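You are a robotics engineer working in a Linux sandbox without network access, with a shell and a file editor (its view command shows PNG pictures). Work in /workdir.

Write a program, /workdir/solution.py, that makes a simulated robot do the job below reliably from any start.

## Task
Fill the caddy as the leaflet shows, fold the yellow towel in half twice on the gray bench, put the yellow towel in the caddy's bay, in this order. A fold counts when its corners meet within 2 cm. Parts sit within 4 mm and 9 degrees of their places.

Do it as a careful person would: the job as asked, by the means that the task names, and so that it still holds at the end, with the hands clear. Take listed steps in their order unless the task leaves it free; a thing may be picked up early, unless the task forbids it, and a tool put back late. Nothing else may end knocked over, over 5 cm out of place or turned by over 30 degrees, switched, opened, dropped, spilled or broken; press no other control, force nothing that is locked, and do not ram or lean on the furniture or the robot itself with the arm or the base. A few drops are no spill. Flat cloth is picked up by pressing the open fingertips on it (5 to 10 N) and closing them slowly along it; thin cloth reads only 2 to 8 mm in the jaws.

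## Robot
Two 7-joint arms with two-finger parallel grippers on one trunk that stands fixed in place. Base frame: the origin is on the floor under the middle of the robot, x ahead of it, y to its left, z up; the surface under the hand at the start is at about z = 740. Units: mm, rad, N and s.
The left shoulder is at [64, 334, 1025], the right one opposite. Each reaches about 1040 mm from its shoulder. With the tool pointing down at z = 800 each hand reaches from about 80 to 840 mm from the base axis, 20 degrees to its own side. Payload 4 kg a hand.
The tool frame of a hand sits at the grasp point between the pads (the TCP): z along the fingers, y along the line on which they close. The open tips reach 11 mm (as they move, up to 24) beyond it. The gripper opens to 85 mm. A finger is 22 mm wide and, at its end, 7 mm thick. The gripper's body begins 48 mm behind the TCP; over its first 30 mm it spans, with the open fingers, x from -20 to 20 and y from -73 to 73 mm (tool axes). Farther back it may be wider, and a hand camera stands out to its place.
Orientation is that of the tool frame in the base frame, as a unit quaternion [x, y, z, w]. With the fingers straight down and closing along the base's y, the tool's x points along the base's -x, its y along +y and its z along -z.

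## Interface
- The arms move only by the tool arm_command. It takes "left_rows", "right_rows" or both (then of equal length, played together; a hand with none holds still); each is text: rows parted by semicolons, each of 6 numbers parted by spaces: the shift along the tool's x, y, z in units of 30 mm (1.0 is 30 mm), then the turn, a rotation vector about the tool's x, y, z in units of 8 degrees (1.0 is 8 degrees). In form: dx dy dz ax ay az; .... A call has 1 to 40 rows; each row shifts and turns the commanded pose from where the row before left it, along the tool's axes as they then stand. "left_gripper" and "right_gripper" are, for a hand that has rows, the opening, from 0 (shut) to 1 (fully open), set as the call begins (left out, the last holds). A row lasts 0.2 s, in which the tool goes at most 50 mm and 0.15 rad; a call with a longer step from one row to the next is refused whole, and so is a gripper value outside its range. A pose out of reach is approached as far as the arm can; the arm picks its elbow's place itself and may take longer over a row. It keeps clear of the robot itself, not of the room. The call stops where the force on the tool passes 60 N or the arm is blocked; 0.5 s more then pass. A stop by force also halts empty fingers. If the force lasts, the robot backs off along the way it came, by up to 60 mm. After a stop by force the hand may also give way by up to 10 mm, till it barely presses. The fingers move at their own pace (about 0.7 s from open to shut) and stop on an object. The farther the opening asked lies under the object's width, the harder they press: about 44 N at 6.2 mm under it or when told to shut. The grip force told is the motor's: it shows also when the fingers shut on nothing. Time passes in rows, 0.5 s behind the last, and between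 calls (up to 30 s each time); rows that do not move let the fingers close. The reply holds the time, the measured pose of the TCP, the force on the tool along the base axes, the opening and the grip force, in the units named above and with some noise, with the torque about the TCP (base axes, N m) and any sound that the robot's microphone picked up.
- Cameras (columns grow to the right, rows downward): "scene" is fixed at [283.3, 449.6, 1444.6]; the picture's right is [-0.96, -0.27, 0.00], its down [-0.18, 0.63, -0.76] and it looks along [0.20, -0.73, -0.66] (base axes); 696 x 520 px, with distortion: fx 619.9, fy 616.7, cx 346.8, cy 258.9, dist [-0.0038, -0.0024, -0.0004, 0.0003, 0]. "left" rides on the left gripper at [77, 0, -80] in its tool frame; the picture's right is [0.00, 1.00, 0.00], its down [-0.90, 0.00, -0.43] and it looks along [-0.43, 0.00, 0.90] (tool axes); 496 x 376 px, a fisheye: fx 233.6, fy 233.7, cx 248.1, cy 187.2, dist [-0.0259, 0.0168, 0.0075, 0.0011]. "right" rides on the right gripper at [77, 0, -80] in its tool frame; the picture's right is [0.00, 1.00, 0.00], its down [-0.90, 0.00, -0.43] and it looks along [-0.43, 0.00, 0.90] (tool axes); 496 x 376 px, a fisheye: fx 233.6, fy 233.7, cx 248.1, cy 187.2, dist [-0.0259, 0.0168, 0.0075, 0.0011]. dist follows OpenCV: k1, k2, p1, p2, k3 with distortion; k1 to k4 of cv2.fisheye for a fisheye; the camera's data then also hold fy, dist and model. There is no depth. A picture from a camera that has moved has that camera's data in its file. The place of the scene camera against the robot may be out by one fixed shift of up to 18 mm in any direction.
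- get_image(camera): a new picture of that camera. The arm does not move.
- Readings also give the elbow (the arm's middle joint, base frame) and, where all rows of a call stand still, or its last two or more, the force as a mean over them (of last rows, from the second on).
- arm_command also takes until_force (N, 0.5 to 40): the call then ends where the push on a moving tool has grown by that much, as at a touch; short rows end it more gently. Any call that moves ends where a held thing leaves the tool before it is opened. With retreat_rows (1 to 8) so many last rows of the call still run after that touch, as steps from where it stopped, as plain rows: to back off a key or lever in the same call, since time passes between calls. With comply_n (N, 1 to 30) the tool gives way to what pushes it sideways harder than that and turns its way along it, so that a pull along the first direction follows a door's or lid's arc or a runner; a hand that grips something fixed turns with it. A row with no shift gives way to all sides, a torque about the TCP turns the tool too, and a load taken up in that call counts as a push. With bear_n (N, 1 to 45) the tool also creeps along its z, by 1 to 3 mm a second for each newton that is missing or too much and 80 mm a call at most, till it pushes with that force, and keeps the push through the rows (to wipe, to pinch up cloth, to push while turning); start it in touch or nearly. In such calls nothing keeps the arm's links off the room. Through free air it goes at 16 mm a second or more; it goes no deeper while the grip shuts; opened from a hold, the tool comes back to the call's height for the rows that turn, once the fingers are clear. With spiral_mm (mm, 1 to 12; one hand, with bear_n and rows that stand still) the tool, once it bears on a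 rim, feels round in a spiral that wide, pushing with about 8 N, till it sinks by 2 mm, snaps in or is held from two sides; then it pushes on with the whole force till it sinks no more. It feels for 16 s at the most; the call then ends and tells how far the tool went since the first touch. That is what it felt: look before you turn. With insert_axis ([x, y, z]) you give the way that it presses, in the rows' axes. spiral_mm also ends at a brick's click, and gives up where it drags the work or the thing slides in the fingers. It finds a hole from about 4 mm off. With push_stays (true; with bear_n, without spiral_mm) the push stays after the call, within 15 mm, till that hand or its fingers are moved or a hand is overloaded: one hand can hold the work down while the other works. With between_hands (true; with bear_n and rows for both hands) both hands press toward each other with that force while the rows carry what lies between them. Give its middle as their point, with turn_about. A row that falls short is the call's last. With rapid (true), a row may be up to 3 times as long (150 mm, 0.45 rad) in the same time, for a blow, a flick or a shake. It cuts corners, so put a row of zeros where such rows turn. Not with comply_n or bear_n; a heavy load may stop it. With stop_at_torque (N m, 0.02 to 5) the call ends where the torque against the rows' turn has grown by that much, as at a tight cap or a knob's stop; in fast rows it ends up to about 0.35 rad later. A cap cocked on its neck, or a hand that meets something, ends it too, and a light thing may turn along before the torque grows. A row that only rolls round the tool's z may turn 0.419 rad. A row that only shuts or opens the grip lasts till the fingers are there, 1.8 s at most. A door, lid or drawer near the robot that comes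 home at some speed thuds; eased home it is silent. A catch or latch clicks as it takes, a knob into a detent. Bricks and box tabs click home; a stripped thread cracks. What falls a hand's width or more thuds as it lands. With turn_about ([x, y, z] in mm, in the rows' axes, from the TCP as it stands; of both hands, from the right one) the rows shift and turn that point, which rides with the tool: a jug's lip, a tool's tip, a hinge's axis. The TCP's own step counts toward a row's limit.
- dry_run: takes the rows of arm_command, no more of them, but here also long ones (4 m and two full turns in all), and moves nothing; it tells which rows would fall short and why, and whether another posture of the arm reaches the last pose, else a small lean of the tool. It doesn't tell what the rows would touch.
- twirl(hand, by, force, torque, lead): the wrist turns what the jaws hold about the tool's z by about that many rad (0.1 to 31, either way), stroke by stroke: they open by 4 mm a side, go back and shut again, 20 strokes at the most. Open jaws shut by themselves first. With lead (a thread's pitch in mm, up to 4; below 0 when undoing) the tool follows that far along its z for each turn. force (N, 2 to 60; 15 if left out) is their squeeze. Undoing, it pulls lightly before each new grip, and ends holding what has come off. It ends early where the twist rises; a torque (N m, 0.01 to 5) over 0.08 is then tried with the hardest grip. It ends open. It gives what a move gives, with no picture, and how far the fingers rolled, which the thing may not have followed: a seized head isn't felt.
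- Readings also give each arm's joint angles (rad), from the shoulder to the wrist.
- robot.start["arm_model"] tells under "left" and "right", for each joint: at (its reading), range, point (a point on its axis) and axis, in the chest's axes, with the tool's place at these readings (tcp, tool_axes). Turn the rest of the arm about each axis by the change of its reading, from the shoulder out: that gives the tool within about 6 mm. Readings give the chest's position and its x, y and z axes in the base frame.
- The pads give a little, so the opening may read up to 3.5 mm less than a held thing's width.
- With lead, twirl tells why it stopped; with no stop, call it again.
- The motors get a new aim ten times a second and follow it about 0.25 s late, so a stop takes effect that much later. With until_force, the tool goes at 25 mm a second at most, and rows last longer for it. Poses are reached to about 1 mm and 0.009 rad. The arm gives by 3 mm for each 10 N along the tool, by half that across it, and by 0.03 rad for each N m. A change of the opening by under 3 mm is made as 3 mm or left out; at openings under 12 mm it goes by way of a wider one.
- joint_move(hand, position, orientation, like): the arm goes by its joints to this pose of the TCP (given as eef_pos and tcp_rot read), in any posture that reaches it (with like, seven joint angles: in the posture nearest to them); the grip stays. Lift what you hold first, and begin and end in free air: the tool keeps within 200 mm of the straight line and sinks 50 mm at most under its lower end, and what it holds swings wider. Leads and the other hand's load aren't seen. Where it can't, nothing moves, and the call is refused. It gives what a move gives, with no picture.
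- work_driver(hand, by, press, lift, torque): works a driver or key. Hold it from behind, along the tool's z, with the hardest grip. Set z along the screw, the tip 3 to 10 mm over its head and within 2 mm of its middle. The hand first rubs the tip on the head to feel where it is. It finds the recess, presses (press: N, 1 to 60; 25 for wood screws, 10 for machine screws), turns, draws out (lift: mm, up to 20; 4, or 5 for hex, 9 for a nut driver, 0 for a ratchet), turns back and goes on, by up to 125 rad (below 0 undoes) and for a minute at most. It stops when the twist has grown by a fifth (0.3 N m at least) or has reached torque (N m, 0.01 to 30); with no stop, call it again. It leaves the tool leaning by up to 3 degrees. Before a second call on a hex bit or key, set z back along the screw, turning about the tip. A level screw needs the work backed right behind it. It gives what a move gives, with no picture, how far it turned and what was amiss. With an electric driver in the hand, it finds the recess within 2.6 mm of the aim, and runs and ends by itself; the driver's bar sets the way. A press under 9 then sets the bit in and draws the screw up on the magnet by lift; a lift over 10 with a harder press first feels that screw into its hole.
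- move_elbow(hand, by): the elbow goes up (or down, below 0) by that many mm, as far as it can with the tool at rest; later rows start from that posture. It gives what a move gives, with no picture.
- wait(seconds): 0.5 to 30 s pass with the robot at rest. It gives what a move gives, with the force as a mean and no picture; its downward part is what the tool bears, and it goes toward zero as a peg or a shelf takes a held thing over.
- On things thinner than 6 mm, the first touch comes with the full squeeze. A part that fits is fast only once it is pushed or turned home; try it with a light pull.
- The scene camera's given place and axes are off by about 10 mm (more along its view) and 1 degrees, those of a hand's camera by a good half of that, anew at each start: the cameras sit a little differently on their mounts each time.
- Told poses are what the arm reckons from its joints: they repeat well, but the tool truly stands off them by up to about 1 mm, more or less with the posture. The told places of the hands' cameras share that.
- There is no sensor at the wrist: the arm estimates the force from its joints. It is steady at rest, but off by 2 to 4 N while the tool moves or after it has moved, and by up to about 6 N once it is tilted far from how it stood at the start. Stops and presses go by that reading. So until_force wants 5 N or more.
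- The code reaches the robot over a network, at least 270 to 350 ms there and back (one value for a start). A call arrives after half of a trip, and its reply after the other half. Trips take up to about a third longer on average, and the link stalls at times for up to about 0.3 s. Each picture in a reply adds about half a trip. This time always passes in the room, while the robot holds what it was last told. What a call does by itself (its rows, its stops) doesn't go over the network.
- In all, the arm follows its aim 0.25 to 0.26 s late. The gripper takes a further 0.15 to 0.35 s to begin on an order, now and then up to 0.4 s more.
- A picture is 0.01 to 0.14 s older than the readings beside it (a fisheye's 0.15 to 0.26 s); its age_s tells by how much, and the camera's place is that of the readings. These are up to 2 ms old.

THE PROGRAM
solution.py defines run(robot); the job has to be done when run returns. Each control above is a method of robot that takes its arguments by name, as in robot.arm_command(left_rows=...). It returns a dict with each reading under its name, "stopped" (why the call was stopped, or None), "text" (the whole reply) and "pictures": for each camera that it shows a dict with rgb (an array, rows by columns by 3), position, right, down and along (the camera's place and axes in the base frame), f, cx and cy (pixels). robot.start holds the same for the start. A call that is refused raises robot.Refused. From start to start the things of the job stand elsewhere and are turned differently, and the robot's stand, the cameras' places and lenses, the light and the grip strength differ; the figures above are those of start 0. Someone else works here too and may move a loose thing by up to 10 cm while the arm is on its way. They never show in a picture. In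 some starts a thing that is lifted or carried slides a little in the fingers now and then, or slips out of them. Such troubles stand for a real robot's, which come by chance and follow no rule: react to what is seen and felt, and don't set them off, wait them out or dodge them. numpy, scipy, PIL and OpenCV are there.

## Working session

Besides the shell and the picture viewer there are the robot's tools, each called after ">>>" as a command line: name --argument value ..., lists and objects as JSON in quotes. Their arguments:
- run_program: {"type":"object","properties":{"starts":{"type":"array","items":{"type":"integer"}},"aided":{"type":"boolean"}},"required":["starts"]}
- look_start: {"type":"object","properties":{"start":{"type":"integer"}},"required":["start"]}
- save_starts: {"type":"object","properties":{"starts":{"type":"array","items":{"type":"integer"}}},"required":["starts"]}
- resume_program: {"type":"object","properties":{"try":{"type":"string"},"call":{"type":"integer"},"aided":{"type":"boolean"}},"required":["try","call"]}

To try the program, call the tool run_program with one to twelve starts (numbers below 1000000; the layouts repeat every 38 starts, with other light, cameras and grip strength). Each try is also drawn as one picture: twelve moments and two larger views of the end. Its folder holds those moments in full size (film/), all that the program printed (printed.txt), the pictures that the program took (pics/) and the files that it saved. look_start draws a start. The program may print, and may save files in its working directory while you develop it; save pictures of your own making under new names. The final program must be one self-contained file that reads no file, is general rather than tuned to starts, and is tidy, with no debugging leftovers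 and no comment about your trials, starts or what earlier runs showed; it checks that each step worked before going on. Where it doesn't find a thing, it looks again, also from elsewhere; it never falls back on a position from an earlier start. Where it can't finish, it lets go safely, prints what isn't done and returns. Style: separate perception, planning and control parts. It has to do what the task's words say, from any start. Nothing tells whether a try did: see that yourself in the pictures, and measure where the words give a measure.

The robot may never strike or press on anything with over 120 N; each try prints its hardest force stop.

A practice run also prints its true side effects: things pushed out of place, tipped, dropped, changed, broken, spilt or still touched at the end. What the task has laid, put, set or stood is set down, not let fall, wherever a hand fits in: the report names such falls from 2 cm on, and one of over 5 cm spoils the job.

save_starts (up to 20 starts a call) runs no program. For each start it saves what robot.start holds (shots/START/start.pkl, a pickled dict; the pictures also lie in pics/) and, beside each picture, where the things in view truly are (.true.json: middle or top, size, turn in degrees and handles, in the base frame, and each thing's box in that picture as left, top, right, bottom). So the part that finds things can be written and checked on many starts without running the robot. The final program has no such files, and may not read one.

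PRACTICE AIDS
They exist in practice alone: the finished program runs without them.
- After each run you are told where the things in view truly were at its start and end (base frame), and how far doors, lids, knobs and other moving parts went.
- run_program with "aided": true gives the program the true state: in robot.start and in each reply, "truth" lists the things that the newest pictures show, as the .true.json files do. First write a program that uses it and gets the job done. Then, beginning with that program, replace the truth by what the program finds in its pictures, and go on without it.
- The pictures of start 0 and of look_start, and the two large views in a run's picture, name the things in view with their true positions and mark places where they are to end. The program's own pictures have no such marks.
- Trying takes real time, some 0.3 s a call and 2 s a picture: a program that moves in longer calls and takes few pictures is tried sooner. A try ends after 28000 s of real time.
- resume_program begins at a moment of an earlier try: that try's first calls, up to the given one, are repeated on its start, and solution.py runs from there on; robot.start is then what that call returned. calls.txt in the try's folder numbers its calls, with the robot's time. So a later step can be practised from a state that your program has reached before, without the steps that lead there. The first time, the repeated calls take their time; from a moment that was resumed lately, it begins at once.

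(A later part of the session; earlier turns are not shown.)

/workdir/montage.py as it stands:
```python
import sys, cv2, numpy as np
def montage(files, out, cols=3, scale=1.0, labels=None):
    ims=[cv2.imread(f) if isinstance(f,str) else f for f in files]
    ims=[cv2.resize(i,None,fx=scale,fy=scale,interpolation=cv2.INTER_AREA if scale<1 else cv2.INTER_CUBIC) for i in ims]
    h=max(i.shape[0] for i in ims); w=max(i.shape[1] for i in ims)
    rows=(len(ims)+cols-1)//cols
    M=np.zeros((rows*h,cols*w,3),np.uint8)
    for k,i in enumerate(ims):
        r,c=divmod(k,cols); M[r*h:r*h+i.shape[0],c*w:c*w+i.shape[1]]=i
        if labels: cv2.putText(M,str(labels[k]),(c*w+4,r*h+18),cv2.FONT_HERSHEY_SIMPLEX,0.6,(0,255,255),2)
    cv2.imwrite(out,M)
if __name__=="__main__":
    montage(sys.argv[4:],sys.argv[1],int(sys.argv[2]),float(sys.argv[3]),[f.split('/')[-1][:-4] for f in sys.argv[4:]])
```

View /workdir/tmp/m.png

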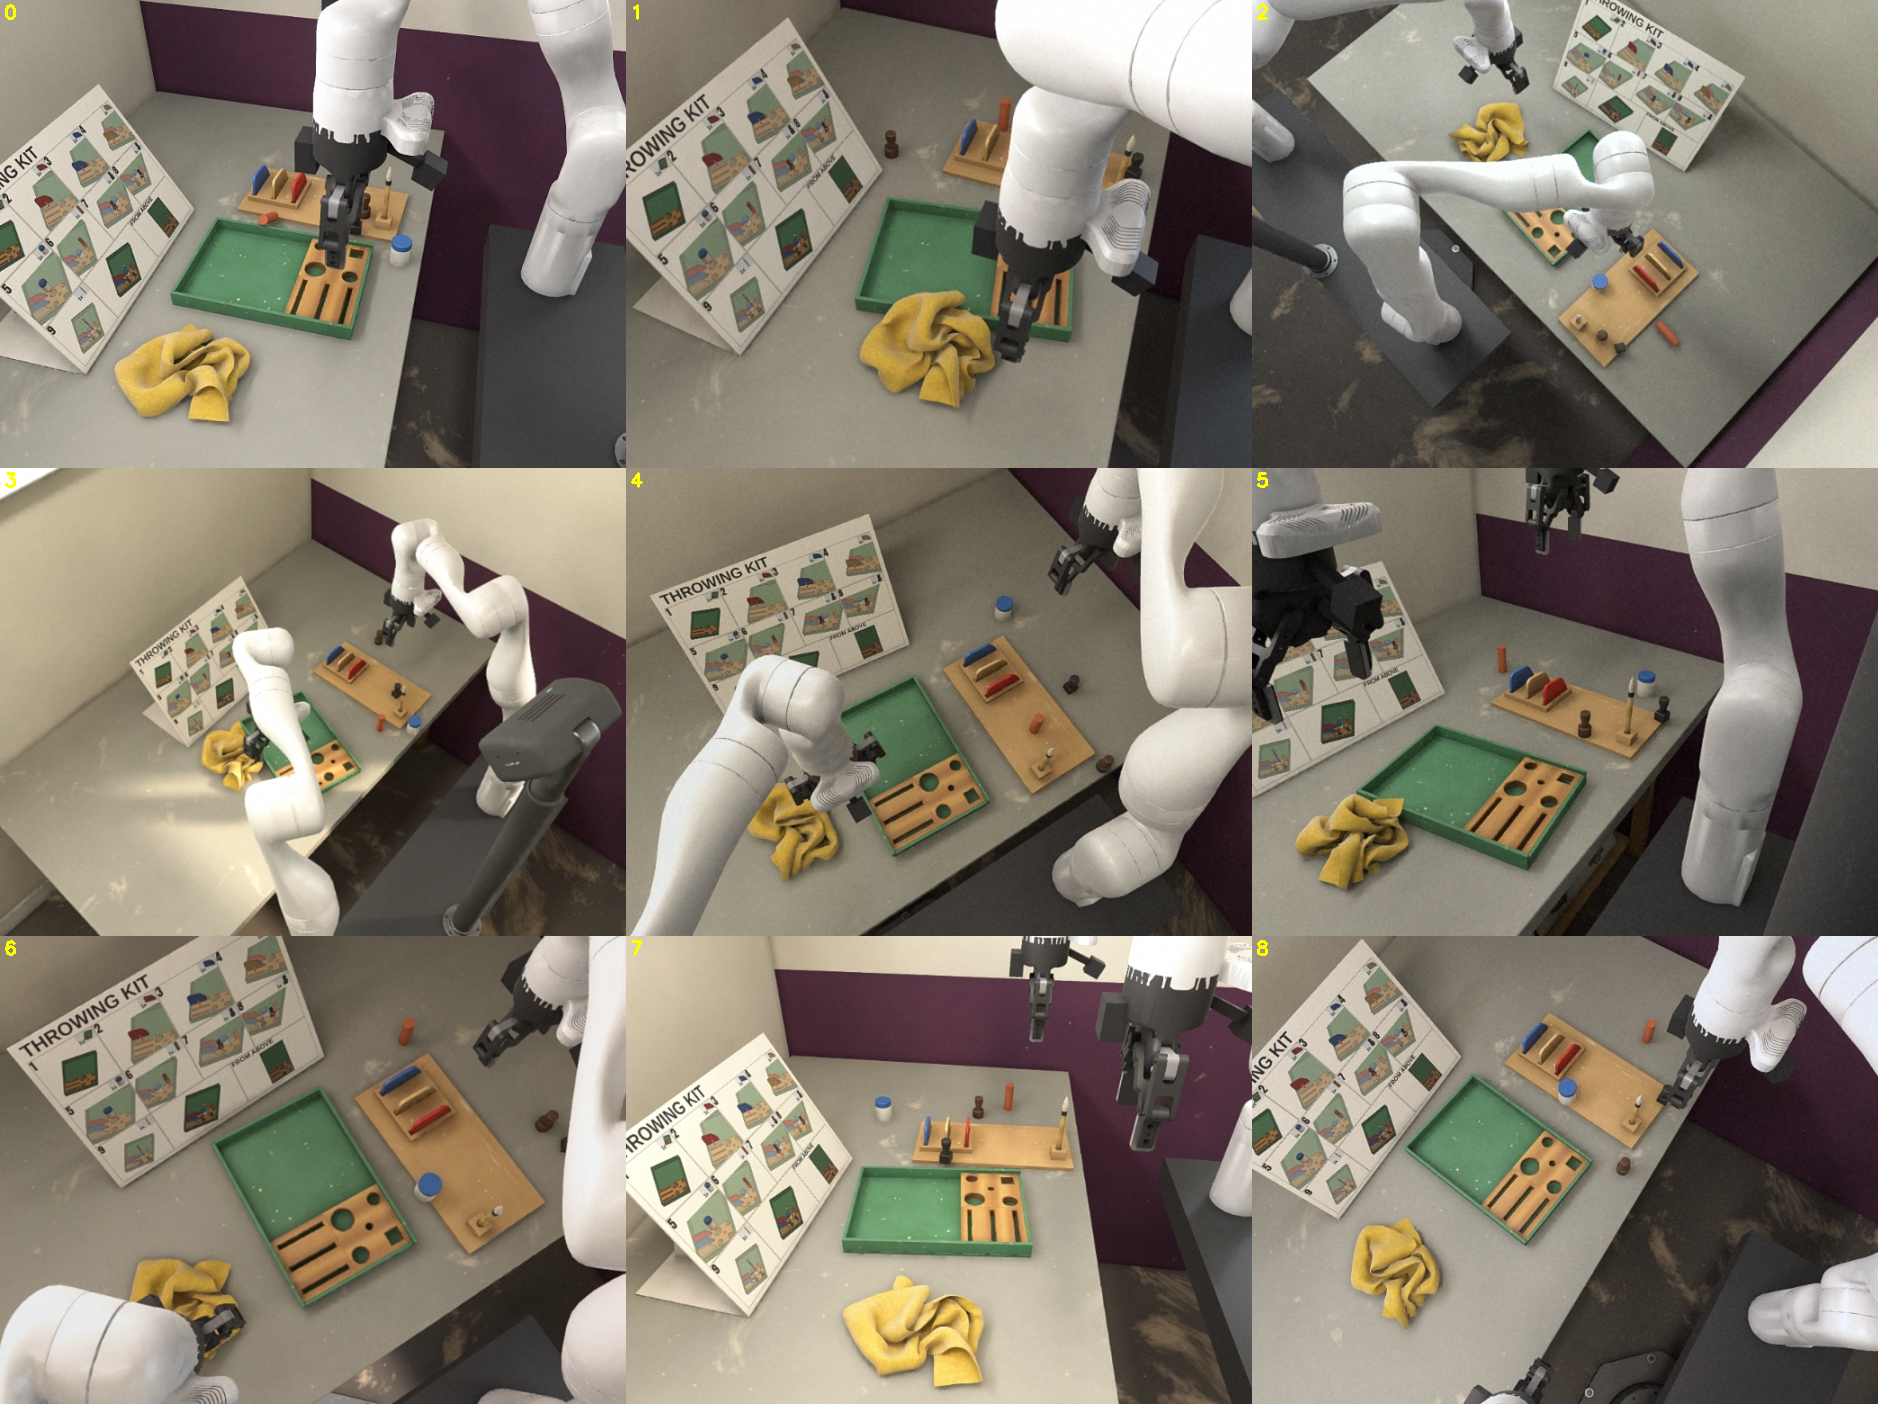

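```bash
cd /workdir; cat > tab.py <<'E'
import json,pickle,glob,numpy as np
def truth(i):
    T={}
    for c in ('scene','left','right'):
        for t in json.load(open(f'shots/{i}/pics/000_{c}.true.json'))['things']: T[t['name']]=t
    return T
if __name__=="__main__":
  names=set()
  for i in range(40): names|=set(truth(i))
  print(names)
  for n in ['green caddy',"caddy's bay",'drying board','gray bench','red rib','blue rib','bamboo rib','slip brush','slip jar','texture roller','round stamp','square stamp']:
    print(n, set(tuple(truth(i).get(n,{}).get('size',[])) for i in range(40)))
    s=''
    for i in range(40):
        t=truth(i).get(n)
        if t is None: s+=f'{i}:None | '; continue
        p=t.get('centre',t.get('top'))
        s+=f"{i}:{p[0]:.0f},{p[1]:.0f},{p[2]:.0f} y{t['yaw']:.0f}"+(f" T{t['tilt']}" if t.get('tilt') else '')+' | '
    print(s)
E
python3 tab.py
```

```text
{'slip jar', 'slip brush', 'round stamp', 'square stamp', 'red rib', 'drying board', 'yellow towel', 'green caddy', 'gray bench', 'blue rib', "caddy's bay", 'throwing kit leaflet', 'bamboo rib', 'texture roller'}
green caddy {(212.0, 312.0, 30.0)}
0:531,-200,755 y-89 | 1:492,-258,755 y-80 | 2:509,-322,755 y-93 | 3:558,-109,755 y-107 | 4:421,-172,755 y-93 | 5:455,-274,755 y-82 | 6:516,-273,755 y-93 | 7:610,-217,755 y-84 | 8:664,-323,755 y-96 | 9:516,-207,755 y-80 | 10:598,-179,755 y-90 | 11:601,-213,755 y-93 | 12:459,-243,755 y-101 | 13:468,-142,755 y-96 | 14:550,-224,755 y-92 | 15:515,-375,755 y-90 | 16:627,-218,755 y-83 | 17:594,-255,755 y-92 | 18:623,-326,755 y-99 | 19:445,-270,755 y-82 | 20:454,-315,755 y-78 | 21:605,-115,755 y-77 | 22:501,-236,755 y-86 | 23:516,-298,755 y-88 | 24:480,-236,755 y-92 | 25:506,-218,755 y-87 | 26:486,-245,755 y-100 | 27:535,-357,755 y-93 | 28:502,-176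,755 y-78 | 29:567,-318,755 y-116 | 30:510,-322,755 y-90 | 31:423,-220,755 y-80 | 32:574,-333,755 y-96 | 33:446,-288,755 y-92 | 34:521,-278,755 y-107 | 35:484,-227,755 y-98 | 36:552,-257,755 y-85 | 37:605,-171,755 y-79 | 38:531,-199,755 y-89 | 39:492,-258,755 y-80 | 
caddy's bay {(198.0, 188.0)}
0:586,-199,746 y-89 | 1:546,-248,746 y-80 | 2:564,-325,746 y-93 | 3:611,-125,746 y-107 | 4:476,-175,746 y-93 | 5:509,-267,746 y-82 | 6:571,-275,746 y-93 | 7:664,-211,746 y-84 | 8:719,-329,746 y-96 | 9:570,-197,746 y-80 | 10:653,-178,746 y-90 | 11:656,-215,746 y-93 | 12:513,-253,746 y-101 | 13:523,-148,746 y-96 | 14:605,-226,746 y-92 | 15:570,-375,746 y-90 | 16:682,-211,746 y-83 | 17:649,-257,746 y-92 | 18:677,-335,746 y-99 | 19:499,-263,746 y-82 | 20:507,-304,746 y-78 | 21:659,-102,746 y-77 | 22:556,-232,746 y-86 | 23:571,-296,746 y-88 | 24:535,-238,746 y-92 | 25:561,-215,746 y-87 | 26:540,-254,746 y-100 | 27:590,-359,746 y-93 | 28:556,-164,746 y-78 | 29:617,-341,746 y-116 | 30:565,-322,746 y-90 | 31:477,-211,746 y-80 | 32:629,-339,746 y-96 | 33:501,-290,746 y-92 | 34:574,-294,746 y-107 | 35:538,-234,746 y-98 | 36:607,-252,746 y-85 | 37:659,-161,746 y-79 | 38:586,-198,746 y-89 | 39:546,-248,746 y-80 | 
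drying board {(160.0, 330.0, 29.0)}
0:504,-437,754 y-92 | 1:444,-529,754 y-90 | 2:430,-601,754 y-91 | 3:547,-425,754 y-89 | 4:395,-430,754 y-90 | 5:445,-580,754 y-90 | 6:460,-512,754 y-89 | 7:525,-459,754 y-87 | 8:604,-574,754 y-95 | 9:508,-514,754 y-91 | 10:609,-465,754 y-87 | 11:545,-480,754 y-90 | 12:439,-521,754 y-90 | 13:409,-464,754 y-87 | 14:482,-505,754 y-89 | 15:495,-580,754 y-90 | 16:600,-466,754 y-90 | 17:534,-517,754 y-90 | 18:551,-578,754 y-94 | 19:457,-579,754 y-87 | 20:395,-580,754 y-90 | 21:595,-430,754 y-90 | 22:506,-535,754 y-89 | 23:509,-543,754 y-89 | 24:495,-530,754 y-90 | 25:445,-480,754 y-90 | 26:485,-527,754 y-89 | 27:560,-574,754 y-87 | 28:503,-493,754 y-82 | 29:547,-628,754 y-90 | 30:495,-630,754 y-90 | 31:407,-551,754 y-86 | 32:511,-563,754 y-93 | 33:433,-555,754 y-95 | 34:495,-580,754 y-90 | 35:484,-534,754 y-87 | 36:495,-530,754 y-90 | 37:595,-480,754 y-90 | 38:504,-437,754 y-92 | 39:444,-529,754 y-90 | 
gray bench {(), (1380.0, 780.0)}
0:685,-120,740 y-90 | 1:635,-220,740 y-90 | 2:635,-270,740 y-90 | 3:735,-120,740 y-90 | 4:585,-120,740 y-90 | 5:635,-270,740 y-90 | 6:635,-220,740 y-90 | 7:735,-170,740 y-90 | 8:785,-270,740 y-90 | 9:685,-220,740 y-90 | 10:785,-170,740 y-90 | 11:735,-170,740 y-90 | 12:635,-220,740 y-90 | 13:585,-170,740 y-90 | 14:685,-170,740 y-90 | 15:685,-270,740 y-90 | 16:785,-170,740 y-90 | 17:735,-220,740 y-90 | 18:735,-270,740 y-90 | 19:635,-270,740 y-90 | 20:585,-270,740 y-90 | 21:None | 22:685,-220,740 y-90 | 23:685,-220,740 y-90 | 24:None | 25:635,-170,740 y-90 | 26:685,-220,740 y-90 | 27:735,-270,740 y-90 | 28:685,-170,740 y-90 | 29:735,-320,740 y-90 | 30:685,-320,740 y-90 | 31:585,-220,740 y-90 | 32:685,-270,740 y-90 | 33:635,-270,740 y-90 | 34:685,-270,740 y-90 | 35:685,-220,740 y-90 | 36:685,-220,740 y-90 | 37:785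,-170,740 y-90 | 38:685,-120,740 y-90 | 39:635,-220,740 y-90 | 
red rib {(80.0, 6.0, 55.0)}
0:559,-440,776 y-92 | 1:499,-529,776 y-90 | 2:485,-602,776 y-91 | 3:602,-424,776 y-89 | 4:450,-430,776 y-90 | 5:500,-580,776 y-90 | 6:515,-511,776 y-89 | 7:580,-456,776 y-87 | 8:659,-579,776 y-95 | 9:563,-515,776 y-91 | 10:664,-462,776 y-87 | 11:600,-480,776 y-90 | 12:494,-521,776 y-90 | 13:464,-461,776 y-87 | 14:537,-504,776 y-89 | 15:550,-580,776 y-90 | 16:655,-466,776 y-90 | 17:589,-517,776 y-90 | 18:606,-582,776 y-94 | 19:512,-577,776 y-87 | 20:450,-580,776 y-90 | 21:650,-430,776 y-90 | 22:561,-534,776 y-89 | 23:564,-542,776 y-89 | 24:550,-530,776 y-90 | 25:500,-480,776 y-90 | 26:540,-526,776 y-89 | 27:615,-571,776 y-87 | 28:557,-486,776 y-82 | 29:602,-628,776 y-90 | 30:550,-630,776 y-90 | 31:462,-547,776 y-86 | 32:566,-566,776 y-93 | 33:488,-560,776 y-95 | 34:550,-580,776 y-90 | 35:539,-531,776 y-87 | 36:550,-530,776 y-90 | 37:650,-480,776 y-90 | 38:559,-440,776 y-92 | 39:499,-529,776 y-90 | 
blue rib {(80.0, 6.0, 55.0)}
0:645,-443,776 y-92 | 1:585,-530,776 y-90 | 2:571,-604,776 y-91 | 3:688,-423,776 y-89 | 4:536,-430,776 y-90 | 5:586,-580,776 y-90 | 6:601,-509,776 y-89 | 7:666,-452,776 y-87 | 8:745,-586,776 y-95 | 9:649,-516,776 y-91 | 10:750,-458,776 y-87 | 11:686,-480,776 y-90 | 12:580,-521,776 y-90 | 13:550,-456,776 y-87 | 14:623,-502,776 y-89 | 15:636,-580,776 y-90 | 16:741,-466,776 y-90 | 17:675,-517,776 y-90 | 18:692,-587,776 y-94 | 19:598,-573,776 y-87 | 20:536,-580,776 y-90 | 21:736,-430,776 y-90 | 22:647,-532,776 y-89 | 23:650,-541,776 y-89 | 24:636,-530,776 y-90 | 25:586,-480,776 y-90 | 26:626,-525,776 y-89 | 27:701,-567,776 y-87 | 28:643,-475,776 y-82 | 29:688,-627,776 y-90 | 30:636,-630,776 y-90 | 31:548,-541,776 y-86 | 32:652,-571,776 y-93 | 33:574,-567,776 y-95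 | 34:636,-580,776 y-90 | 35:625,-526,776 y-87 | 36:636,-530,776 y-90 | 37:736,-480,776 y-90 | 38:645,-443,776 y-92 | 39:585,-530,776 y-90 | 
bamboo rib {(80.0, 6.0, 55.0)}
0:602,-442,776 y-92 | 1:542,-529,776 y-90 | 2:528,-603,776 y-91 | 3:645,-424,776 y-89 | 4:493,-430,776 y-90 | 5:543,-580,776 y-90 | 6:558,-510,776 y-89 | 7:623,-454,776 y-87 | 8:702,-582,776 y-95 | 9:606,-515,776 y-91 | 10:707,-460,776 y-87 | 11:643,-480,776 y-90 | 12:537,-521,776 y-90 | 13:507,-459,776 y-87 | 14:580,-503,776 y-89 | 15:593,-580,776 y-90 | 16:698,-466,776 y-90 | 17:632,-517,776 y-90 | 18:649,-584,776 y-94 | 19:555,-575,776 y-87 | 20:493,-580,776 y-90 | 21:693,-430,776 y-90 | 22:604,-533,776 y-89 | 23:607,-541,776 y-89 | 24:593,-530,776 y-90 | 25:543,-480,776 y-90 | 26:583,-525,776 y-89 | 27:658,-569,776 y-87 | 28:600,-480,776 y-82 | 29:645,-627,776 y-90 | 30:593,-630,776 y-90 | 31:505,-544,776 y-86 | 32:609,-569,776 y-93 | 33:531,-563,776 y-95 | 34:593,-580,776 y-90 | 35:582,-528,776 y-87 | 36:593,-530,776 y-90 | 37:693,-480,776 y-90 | 38:602,-441,776 y-92 | 39:542,-529,776 y-90 | 
slip brush {(12.0, 12.0, 140.0)}
0:371,-392,819 y-92 | 1:309,-489,819 y-90 | 2:296,-559,819 y-91 | 3:412,-386,819 y-89 | 4:260,-390,819 y-90 | 5:310,-540,819 y-90 | 6:324,-474,819 y-89 | 7:388,-425,819 y-87 | 8:473,-524,819 y-95 | 9:374,-471,819 y-91 | 10:472,-431,819 y-87 | 11:410,-440,819 y-90 | 12:305,-481,819 y-90 | 13:272,-431,819 y-87 | 14:346,-468,819 y-89 | 15:360,-540,819 y-90 | 16:465,-426,819 y-90 | 17:399,-477,819 y-90 | 18:419,-529,819 y-94 | 19:320,-545,819 y-87 | 20:260,-540,819 y-90 | 21:460,-390,819 y-90 | 22:370,-497,819 y-89 | 23:373,-505,819 y-89 | 24:360,-490,819 y-90 | 25:310,-440,819 y-90 | 26:350,-489,819 y-89 | 27:423,-541,819 y-87 | 28:364,-471,819 y-82 | 29:412,-589,819 y-90 | 30:360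,-590,819 y-90 | 31:270,-521,819 y-86 | 32:379,-515,819 y-93 | 33:302,-504,819 y-95 | 34:360,-540,819 y-90 | 35:348,-501,819 y-87 | 36:360,-490,819 y-90 | 37:460,-440,819 y-90 | 38:371,-392,819 y-92 | 39:309,-489,819 y-90 | 
slip jar {(37.0, 37.0, 50.0)}
0:326,-307,765 y-103 | 1:365,-529,774 y-46 | 2:398,-530,774 y70 | 3:354,-372,765 y65 | 4:610,-544,765 y-40 | 5:363,-729,765 y-51 | 6:418,-435,774 y89 | 7:785,-543,765 y-40 | 8:617,-509,774 y-156 | 9:550,-646,758 y4 T89 | 10:664,-537,774 y100 | 11:349,-350,765 y-151 | 12:418,-661,765 y159 | 13:387,-637,765 y-160 | 14:324,-526,774 y90 | 15:717,-674,765 y-124 | 16:849,-591,765 y-60 | 17:741,-578,765 y21 | 18:422,-718,765 y-177 | 19:366,-754,765 y-57 | 20:343,-708,765 y-147 | 21:862,-429,765 y119 | 22:416,-712,765 y-92 | 23:310,-384,765 y-144 | 24:468,-710,765 y25 | 25:483,-612,758 y-176 T89 | 26:345,-688,765 y-81 | 27:409,-715,758 y8 T89 | 28:359,-432,774 y-85 | 29:687,-754,765 y57 | 30:517,-709,774 y100 | 31:480,-683,758 y9 T89 | 32:658,-494,774 y86 | 33:708,-552,765 y-155 | 34:627,-658,774 y-44 | 35:568,-658,758 y2 T89 | 36:445,-476,774 y-144 | 37:642,-658,765 y-5 | 38:326,-307,765 y-103 | 39:365,-529,774 y-46 | 
texture roller {(20.0, 20.0, 66.0)}
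0:591,-332,765 y53 T59 | 1:540,-601,782 y-147 | 2:430,-728,750 y176 T90 | 3:427,-311,773 y65 | 4:338,-433,782 y-72 | 5:680,-629,773 y26 | 6:670,-568,773 y7 | 7:496,-630,773 y53 | 8:545,-725,773 y30 | 9:377,-394,750 y-3 T90 | 10:820,-611,773 y91 | 11:519,-612,773 y-160 | 12:574,-670,773 y-100 | 13:451,-534,782 y81 | 14:342,-577,782 y-51 | 15:434,-741,773 y40 | 16:546,-535,782 y-48 | 17:374,-559,782 y-161 | 18:568,-633,782 y-119 | 19:528,-452,750 y1 T90 | 20:453,-701,750 y0 T90 | 21:502,-296,773 y-137 | 22:519,-416,750 y1 T90 | 23:307,-532,773 y159 | 24:442,-532,782 y-46 | 25:289,-336,773 y105 | 26:478,-640,773 y-114 | 27:412,-503,782 y-174 | 28:376,-578,782 y7 | 29:440,-809,773 y-88 | 30:365,-495,773 y3 | 31:717,-555,773 y-173 | 32:470,-777,773 y-90 | 33:276,-681,773 y58 | 34:345,-628,782 y-89 | 35:363,-547,782 y-151 | 36:319,-501,773 y-7 | 37:403,-452,773 y-13 | 38:591,-332,765 y54 T59 | 39:540,-601,782 y-147 | 
round stamp {(26.0, 26.0, 52.0)}
0:414,-411,775 y-64 | 1:713,-464,766 y99 | 2:313,-622,775 y-105 | 3:635,-574,766 y-101 | 4:201,-505,766 y-175 | 5:386,-512,775 y152 | 6:407,-679,766 y-76 | 7:565,-584,766 y108 | 8:440,-435,766 y-101 | 9:425,-748,766 y-22 | 10:452,-606,766 y-83 | 11:597,-619,766 y-36 | 12:651,-434,766 y-159 | 13:347,-484,775 y49 | 14:446,-508,775 y160 | 15:382,-703,766 y124 | 16:444,-508,775 y81 | 17:576,-743,766 y37 | 18:617,-722,752 y-91 T96 | 19:260,-448,766 y-37 | 20:603,-609,766 y127 | 21:661,-352,775 y56 | 22:391,-414,766 y142 | 23:304,-476,766 y75 | 24:332,-384,766 y24 | 25:393,-615,766 y-138 | 26:506,-720,766 y131 | 27:472,-608,775 y28 | 28:828,-500,766 y159 | 29:481,-757,766 y-131 | 30:383,-781,766 y-100 | 31:541,-466,775 y-26 | 32:437,-701,752 y-33 T97 | 33:356,-475,775 y78 | 34:762,-545,766 y-72 | 35:332,-618,775 y168 | 36:344,-335,766 y-122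 | 37:555,-351,766 y-33 | 38:414,-411,775 y-64 | 39:713,-464,766 y99 | 
square stamp {(22.0, 22.0, 52.0)}
0:420,-358,775 y-173 | 1:288,-553,775 y-29 | 2:322,-672,775 y59 | 3:462,-436,775 y-9 | 4:376,-558,766 y-91 | 5:285,-644,775 y-102 | 6:353,-691,766 y-130 | 7:616,-376,775 y-11 | 8:445,-612,775 y-180 | 9:434,-556,775 y45 | 10:543,-453,775 y-13 | 11:494,-481,775 y172 | 12:706,-522,766 y18 | 13:298,-587,766 y34 | 14:459,-446,775 y-85 | 15:422,-594,775 y-155 | 16:666,-398,775 y-87 | 17:615,-661,766 y-137 | 18:538,-546,775 y61 | 19:388,-653,775 y152 | 20:457,-757,766 y46 | 21:520,-491,775 y-45 | 22:361,-701,766 y-47 | 23:344,-664,766 y-96 | 24:397,-483,775 y118 | 25:299,-402,775 y167 | 26:649,-384,751 y-172 T93 | 27:559,-711,766 y-161 | 28:580,-370,751 y148 T93 | 29:556,-750,766 y15 | 30:611,-502,751 y95 T93 | 31:198,-506,766 y-170 | 32:423,-490,775 y80 | 33:406,-720,766 y-104 | 34:531,-705,751 y-81 T93 | 35:425,-534,775 y-129 | 36:719,-570,766 y12 | 37:479,-477,775 y-81 | 38:420,-358,775 y-173 | 39:288,-553,775 y-29 | 
```

```bash
cd /workdir; python3 - <<'E'
from tab import *
for i in range(38):
    T=truth(i); t=T['yellow towel']; c=T['green caddy']; b=T.get('gray bench',{}).get('top')
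    print(i,t['centre'],t['top_z'],t['lies_open'],[[int(x) for x in p] for p in t['own_corners']],b)
for i in range(38):
    T=truth(i)
    if 'throwing kit leaflet' in T: print(i,T['throwing kit leaflet'])
import pickle
for i in range(38):
    d=pickle.load(open(f'shots/{i}/start.pkl','rb'))
    print(i,d['left_eef_pos'],d['right_eef_pos'],d['chest position'],d['left_tcp_rot'],d['pictures']['scene']['position'], d['pictures']['left']['f'],d['pictures']['right']['f'],d['pictures']['left']['rgb'].shape)
E
python3 -c "
from montage import *
montage([f'shots/{i}/pics/000_scene.png' for i in range(9,21)],'tmp/m.png',4,0.7,list(range(9,21)))
"
```

```text
0 [590.0, 35.0, 759.0] 795.0 0.27 [[549, 31, 741], [504, 102, 760], [660, 35, 741], [636, -60, 741]] [685.0, -120.0, 740.0]
1 [488.0, -94.0, 765.0] 812.0 0.23 [[448, -93, 741], [436, -16, 771], [572, -89, 743], [498, -195, 747]] [635.0, -220.0, 740.0]
2 [471.0, -54.0, 758.0] 798.0 0.27 [[407, -60, 741], [398, 22, 767], [542, -51, 741], [497, -152, 742]] [635.0, -270.0, 740.0]
3 [668.0, 41.0, 759.0] 795.0 0.26 [[628, 36, 741], [579, 106, 757], [722, 20, 760], [740, -54, 771]] [735.0, -120.0, 740.0]
4 [418.0, 70.0, 758.0] 789.0 0.26 [[377, 66, 741], [337, 136, 762], [471, 75, 741], [470, -30, 741]] [585.0, -120.0, 740.0]
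5 [522.0, -87.0, 763.0] 816.0 0.18 [[495, -69, 742], [464, -14, 766], [562, -104, 765], [510, -174, 776]] [635.0, -270.0, 740.0]
6 [454.0, -5.0, 758.0] 798.0 0.25 [[409, -19, 741], [359, 49, 762], [507, -10, 741], [486, -100, 741]] [635.0, -220.0, 740.0]
7 [596.0, 51.0, 758.0] 796.0 0.24 [[558, 61, 743], [508, 123, 764], [673, 19, 741], [651, -46, 748]] [735.0, -170.0, 740.0]
8 [696.0, -34.0, 759.0] 796.0 0.24 [[652, -42, 741], [618, 41, 757], [743, -54, 768], [746, -127, 741]] [785.0, -270.0, 740.0]
9 [600.0, -42.0, 764.0] 807.0 0.23 [[554, -84, 741], [513, -1, 757], [659, -23, 741], [675, -113, 746]] [685.0, -220.0, 740.0]
10 [616.0, -7.0, 759.0] 796.0 0.22 [[577, -4, 741], [530, 60, 760], [678, -10, 741], [668, -92, 790]] [785.0, -170.0, 740.0]
11 [555.0, 72.0, 759.0] 791.0 0.26 [[497, 51, 741], [473, 141, 761], [602, 75, 741], [609, -24, 741]] [735.0, -170.0, 740.0]
12 [547.0, -18.0, 758.0] 793.0 0.25 [[501, -25, 741], [458, 53, 753], [588, -45, 776], [611, -107, 741]] [635.0, -220.0, 740.0]
13 [404.0, 46.0, 763.0] 812.0 0.23 [[374, 42, 741], [319, 97, 764], [468, 55, 741], [474, -35, 743]] [585.0, -170.0, 740.0]
14 [493.0, 76.0, 761.0] 792.0 0.23 [[456, 79, 741], [426, 154, 765], [560, 66, 741], [531, -30, 741]] [685.0, -170.0, 740.0]
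15 [511.0, -98.0, 760.0] 805.0 0.26 [[464, -92, 741], [461, -9, 765], [579, -89, 741], [511, -201, 742]] [685.0, -270.0, 740.0]
16 [647.0, 61.0, 759.0] 796.0 0.25 [[602, 64, 741], [585, 146, 762], [693, 64, 741], [668, -32, 741]] [785.0, -170.0, 740.0]
17 [558.0, -28.0, 759.0] 801.0 0.22 [[520, -29, 741], [464, 7, 768], [645, 0, 741], [623, -87, 741]] [735.0, -220.0, 740.0]
18 [584.0, -125.0, 759.0] 800.0 0.25 [[549, -172, 741], [487, -104, 762], [653, -59, 741], [688, -171, 741]] [735.0, -270.0, 740.0]
19 [535.0, -9.0, 761.0] 796.0 0.23 [[485, -16, 741], [483, 70, 762], [590, 5, 741], [545, -100, 749]] [635.0, -270.0, 740.0]
20 [486.0, -85.0, 759.0] 790.0 0.22 [[446, -88, 741], [412, -11, 768], [545, -75, 741], [538, -183, 741]] [585.0, -270.0, 740.0]
21 [662.0, 122.0, 759.0] 794.0 0.22 [[611, 113, 741], [595, 196, 766], [720, 105, 741], [671, 22, 741]] None
22 [578.0, -60.0, 757.0] 794.0 0.23 [[536, -99, 741], [476, -28, 760], [631, -64, 758], [686, -94, 742]] [685.0, -220.0, 740.0]
23 [581.0, -58.0, 762.0] 806.0 0.19 [[559, -55, 750], [534, 14, 755], [623, -49, 787], [592, -151, 741]] [685.0, -220.0, 740.0]
24 [513.0, -52.0, 759.0] 793.0 0.27 [[474, -52, 744], [434, 19, 765], [577, -49, 741], [583, -139, 777]] None
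25 [466.0, 47.0, 761.0] 795.0 0.24 [[426, 41, 741], [395, 117, 764], [517, 59, 741], [467, -36, 741]] [635.0, -170.0, 740.0]
26 [494.0, -75.0, 764.0] 798.0 0.21 [[465, -58, 741], [440, -6, 767], [536, -45, 742], [529, -178, 774]] [685.0, -220.0, 740.0]
27 [580.0, -53.0, 759.0] 797.0 0.25 [[541, -43, 741], [521, 34, 764], [624, -55, 741], [598, -164, 741]] [735.0, -270.0, 740.0]
28 [575.0, -27.0, 768.0] 813.0 0.24 [[538, -36, 741], [469, 3, 750], [666, -32, 741], [614, -81, 765]] [685.0, -170.0, 740.0]
29 [582.0, -112.0, 758.0] 799.0 0.24 [[531, -104, 741], [510, -28, 764], [615, -115, 741], [567, -177, 742]] [735.0, -320.0, 740.0]
30 [549.0, -197.0, 769.0] 819.0 0.26 [[480, -211, 741], [477, -128, 752], [592, -208, 741], [522, -290, 751]] [685.0, -320.0, 740.0]
31 [405.0, 1.0, 761.0] 799.0 0.24 [[376, -6, 741], [318, 50, 767], [482, 25, 742], [468, -82, 741]] [585.0, -220.0, 740.0]
32 [550.0, -27.0, 760.0] 793.0 0.25 [[511, -21, 741], [467, 40, 758], [591, -18, 741], [594, -132, 741]] [685.0, -270.0, 740.0]
33 [525.0, -101.0, 759.0] 799.0 0.23 [[495, -112, 741], [432, -60, 763], [569, -59, 747], [577, -185, 767]] [635.0, -270.0, 740.0]
34 [564.0, -102.0, 760.0] 803.0 0.25 [[523, -123, 741], [482, -48, 774], [648, -65, 741], [618, -190, 741]] [685.0, -270.0, 740.0]
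35 [565.0, -53.0, 760.0] 801.0 0.21 [[524, -71, 741], [461, -19, 768], [594, -56, 773], [653, -106, 745]] [685.0, -220.0, 740.0]
36 [569.0, -69.0, 764.0] 814.0 0.19 [[534, -92, 743], [475, -25, 763], [613, -80, 799], [649, -145, 771]] [685.0, -220.0, 740.0]
37 [698.0, 43.0, 763.0] 807.0 0.19 [[683, 43, 741], [656, 116, 758], [728, 45, 804], [731, -50, 772]] [785.0, -170.0, 740.0]
2 {'name': 'throwing kit leaflet', 'centre': [824.0, -253.0, 873.0], 'size': [420.0, 193.0, 265.0], 'yaw': -80.0, 'tilt': 0, 'foot_top_z': [740.0, 1005.0], 'box': [252, 225, 426, 367]}
4 {'name': 'throwing kit leaflet', 'centre': [769.0, -122.0, 873.0], 'size': [420.0, 193.0, 265.0], 'yaw': -96.0, 'tilt': 0, 'foot_top_z': [740.0, 1005.0], 'box': [303, 213, 475, 361]}
9 {'name': 'throwing kit leaflet', 'centre': [875.0, -238.0, 873.0], 'size': [420.0, 193.0, 265.0], 'yaw': -84.0, 'tilt': 0, 'foot_top_z': [740.0, 1005.0], 'box': [264, 237, 448, 375]}
13 {'name': 'throwing kit leaflet', 'centre': [783.0, -175.0, 873.0], 'size': [420.0, 193.0, 265.0], 'yaw': -83.0, 'tilt': 0, 'foot_top_z': [740.0, 1005.0], 'box': [284, 222, 471, 375]}
19 {'name': 'throwing kit leaflet', 'centre': [796.0, -296.0, 873.0], 'size': [420.0, 193.0, 265.0], 'yaw': -75.0, 'tilt': 0, 'foot_top_z': [740.0, 1005.0], 'box': [219, 223, 451, 389]}
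20 {'name': 'throwing kit leaflet', 'centre': [781.0, -279.0, 873.0], 'size': [420.0, 193.0, 265.0], 'yaw': -86.0, 'tilt': 0, 'foot_top_z': [740.0, 1005.0], 'box': [254, 245, 466, 413]}
22 {'name': 'throwing kit leaflet', 'centre': [850.0, -215.0, 873.0], 'size': [420.0, 193.0, 265.0], 'yaw': -108.0, 'tilt': 0, 'foot_top_z': [740.0, 1005.0], 'box': [253, 226, 426, 379]}
34 {'name': 'throwing kit leaflet', 'centre': [842.0, -250.0, 873.0], 'size': [420.0, 193.0, 265.0], 'yaw': -91.0, 'tilt': 0, 'foot_top_z': [740.0, 1005.0], 'box': [250, 265, 434, 401]}
0 [376.1, 1.4, 1050.7] [489.9, -552.6, 1024.1] [0.0, -0.0, 1024.7] [-0.001, 1.0, 0.001, -0.001] [ 283.3  449.6 1444.6] 233.6 233.6 (376, 496, 3)
1 [375.7, -20.6, 1009.9] [431.9, -452.5, 1090.0] [-0.0, -0.0, 1024.9] [0.0, 1.0, 0.0, 0.0] [ 336.7  337.8 1504.4] 233.6 233.6 (376, 496, 3)
2 [537.9, -77.0, 1013.6] [425.8, -493.0, 1106.7] [0.1, 0.0, 1024.7] [0.0, 1.0, 0.0, 0.0] [ 177.  -619.1 2091.2] 233.6 233.6 (376, 496, 3)
3 [453.3, 75.3, 1099.3] [469.2, -415.1, 1036.0] [-0.1, -0.0, 1024.9] [0.0, 1.0, 0.0, 0.0] [ -89.4  563.  2243.2] 233.6 233.6 (376, 496, 3)
4 [372.8, -48.9, 984.4] [419.2, -519.9, 1114.2] [-0.0, 0.0, 1024.8] [0.0, 1.0, 0.0, 0.0] [  97.5  -64.9 1789.8] 233.6 233.6 (376, 496, 3)
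5 [375.8, -7.7, 1107.4] [450.5, -511.0, 1113.2] [0.1, 0.0, 1025.0] [0.0, 1.0, -0.001, 0.0] [ -36.6  239.4 1364.3] 233.6 233.6 (376, 496, 3)
6 [376.0, -17.9, 1038.4] [490.4, -570.7, 1022.4] [0.0, 0.1, 1024.9] [-0.001, 1.0, 0.0, 0.0] [ 305.9 -136.1 1745.7] 233.6 233.6 (376, 496, 3)
7 [376.1, 13.5, 1096.9] [464.8, -387.2, 1041.6] [-0.0, -0.1, 1024.7] [0.0, 1.0, -0.001, 0.001] [ 521.2  515.9 1368.1] 233.6 233.6 (376, 496, 3)
8 [376.7, 13.1, 1011.7] [402.8, -481.0, 1100.6] [0.0, -0.0, 1024.7] [0.0, 1.0, -0.001, 0.001] [ 376.4  -93.1 1714. ] 233.6 233.6 (376, 496, 3)
9 [539.4, -70.3, 1055.3] [432.9, -508.7, 1114.2] [-0.2, -0.1, 1024.8] [-0.002, 1.0, 0.0, 0.001] [ 207.2 -676.6 2062.4] 233.6 233.6 (376, 496, 3)
10 [375.0, -32.1, 1094.1] [470.9, -414.0, 1040.3] [-0.0, -0.1, 1024.9] [-0.001, 1.0, 0.0, 0.001] [ 210.8  370.5 1430.7] 233.6 233.6 (376, 496, 3)
11 [375.9, -13.2, 1033.9] [442.2, -444.8, 1114.8] [-0.0, 0.0, 1024.8] [0.0, 1.0, 0.0, 0.0] [-616.2 1042.2 2231. ] 233.6 233.6 (376, 496, 3)
12 [373.0, -43.2, 1052.3] [421.9, -464.3, 1091.9] [-0.1, -0.2, 1024.7] [0.001, 1.0, 0.0, -0.001] [-208.5  472.  2203.3] 233.6 233.6 (376, 496, 3)
13 [452.5, -81.0, 1089.3] [409.6, -496.3, 1090.9] [-0.0, -0.1, 1024.8] [0.0, 1.0, 0.0, 0.0] [-100.9  197.9 1522.2] 233.6 233.6 (376, 496, 3)
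14 [543.4, 5.2, 1071.0] [469.2, -588.0, 1038.7] [0.1, -0.1, 1024.9] [-0.001, 1.0, 0.0, 0.0] [ 113.1 -730.3 1542.8] 233.6 233.6 (376, 496, 3)
15 [451.4, -87.0, 1060.8] [421.5, -472.8, 1076.9] [0.0, -0.0, 1024.7] [-0.001, 1.0, 0.0, 0.0] [ 143.8 -562.1 2126.9] 233.6 233.6 (376, 496, 3)
16 [542.3, -22.7, 1066.4] [480.9, -551.4, 1071.6] [0.0, -0.1, 1024.9] [0.001, 1.0, -0.001, 0.0] [ -78.4  296.1 1390.3] 233.6 233.6 (376, 496, 3)
17 [375.8, -18.3, 1008.8] [447.9, -581.5, 1032.6] [0.1, -0.1, 1024.6] [0.0, 1.0, 0.0, 0.0] [ 454.5  288.1 1561.6] 233.6 233.6 (376, 496, 3)
18 [451.1, -89.0, 1066.3] [440.7, -485.5, 1099.2] [0.1, 0.1, 1024.7] [0.0, 1.0, 0.0, 0.0] [  69.2 -488.2 2080.9] 233.6 233.6 (376, 496, 3)
19 [542.8, -22.3, 1076.6] [431.9, -454.7, 1054.2] [0.0, -0.0, 1024.8] [0.0, 1.0, 0.0, 0.0] [  22.2   30.9 1702.1] 233.6 233.6 (376, 496, 3)
20 [541.4, -42.0, 1098.6] [395.4, -521.6, 1014.3] [0.1, -0.1, 1024.7] [0.0, 1.0, 0.0, 0.0] [ 123.8   59.3 1623.7] 233.6 233.6 (376, 496, 3)
21 [531.0, 116.0, 1014.6] [468.8, -394.4, 1073.1] [0.1, -0.1, 1024.9] [0.0, 1.0, 0.0, 0.0] [ 103.4  458.  1920. ] 233.6 233.6 (376, 496, 3)
22 [543.0, -23.3, 1080.5] [420.9, -464.6, 1114.2] [0.1, -0.2, 1024.8] [-0.001, 1.0, 0.0, -0.001] [ 291.5  132.3 1670. ] 233.6 233.6 (376, 496, 3)
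23 [376.1, -17.3, 1005.3] [317.6, -487.2, 1105.7] [-0.1, 0.2, 1024.7] [-0.001, 1.0, 0.001, 0.002] [ 190.5 -153.1 1755. ] 233.6 233.6 (376, 496, 3)
24 [375.6, -2.4, 1057.2] [411.3, -473.6, 1088.6] [-0.1, 0.2, 1024.8] [0.0, 1.0, 0.0, 0.0] [ 157.1 -672.7 2069.8] 233.6 233.6 (376, 496, 3)
25 [374.5, -24.9, 1005.7] [403.4, -573.7, 1036.4] [-0.0, 0.0, 1024.7] [0.0, 1.0, 0.0, 0.0] [ -41.2 -717.9 1518.5] 233.6 233.6 (376, 496, 3)
26 [375.1, -26.9, 1014.3] [421.8, -464.0, 1107.9] [0.0, 0.0, 1024.8] [-0.001, 1.0, 0.0, 0.0] [ 474.6  368.  1468.8] 233.6 233.6 (376, 496, 3)
27 [375.1, -29.0, 1103.3] [365.8, -518.2, 1102.7] [-0.2, -0.0, 1024.5] [0.0, 1.0, 0.0, 0.0] [-299.3  382.8 1623.5] 233.6 233.6 (376, 496, 3)
28 [376.2, -3.1, 1102.2] [400.7, -482.5, 1111.6] [-0.1, 0.0, 1024.7] [0.0, 1.0, 0.0, 0.0] [ -76.  -741.3 1421.1] 233.6 233.6 (376, 496, 3)
29 [375.6, -5.9, 1016.9] [422.6, -474.2, 1051.3] [0.1, 0.0, 1025.0] [0.0, 1.0, 0.001, -0.001] [-226.6  333.9 1606.9] 233.6 233.6 (376, 496, 3)
30 [540.8, -52.3, 1087.3] [404.0, -416.9, 1042.8] [0.1, -0.2, 1024.8] [-0.001, 1.0, 0.0, 0.0] [  21.5  137.1 1405.4] 233.6 233.6 (376, 496, 3)
31 [376.2, -22.4, 1044.1] [433.8, -539.3, 1114.6] [-0.1, 0.0, 1024.9] [-0.001, 1.0, -0.001, 0.001] [ 171.1  -33.8 1731.7] 233.6 233.6 (376, 496, 3)
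32 [541.6, -46.1, 1086.9] [461.9, -594.4, 1034.4] [-0.1, 0.0, 1024.8] [0.0, 1.0, 0.0, 0.0] [  36.   316.7 1833.9] 233.6 233.6 (376, 496, 3)
33 [452.8, -80.5, 1114.0] [485.2, -575.0, 1010.0] [0.0, 0.0, 1024.9] [0.0, 1.0, -0.001, 0.0] [ 299.6 -144.3 1778.9] 233.6 233.6 (376, 496, 3)
34 [576.5, -22.4, 1043.0] [340.8, -477.4, 1066.4] [0.1, -0.0, 1024.7] [0.0, 1.0, 0.0, -0.001] [  64.6  272.8 1335.3] 233.6 233.6 (376, 496, 3)
35 [454.8, -65.5, 1092.5] [404.0, -583.3, 1053.0] [0.1, -0.0, 1024.8] [0.0, 1.0, -0.001, -0.001] [  69.7  620.9 2210.8] 233.6 233.6 (376, 496, 3)
36 [375.6, -19.2, 1055.5] [437.7, -526.5, 1114.6] [-0.2, -0.1, 1024.8] [0.0, 1.0, 0.0, 0.0] [ -15.6 -688.7 1562.7] 233.6 233.6 (376, 496, 3)
37 [376.1, 14.3, 1031.7] [459.1, -469.8, 1047.6] [-0.1, 0.1, 1024.9] [-0.001, 1.0, 0.0, 0.0] [ -19.9 1327.9 2208.8] 233.6 233.6 (376, 496, 3)
```

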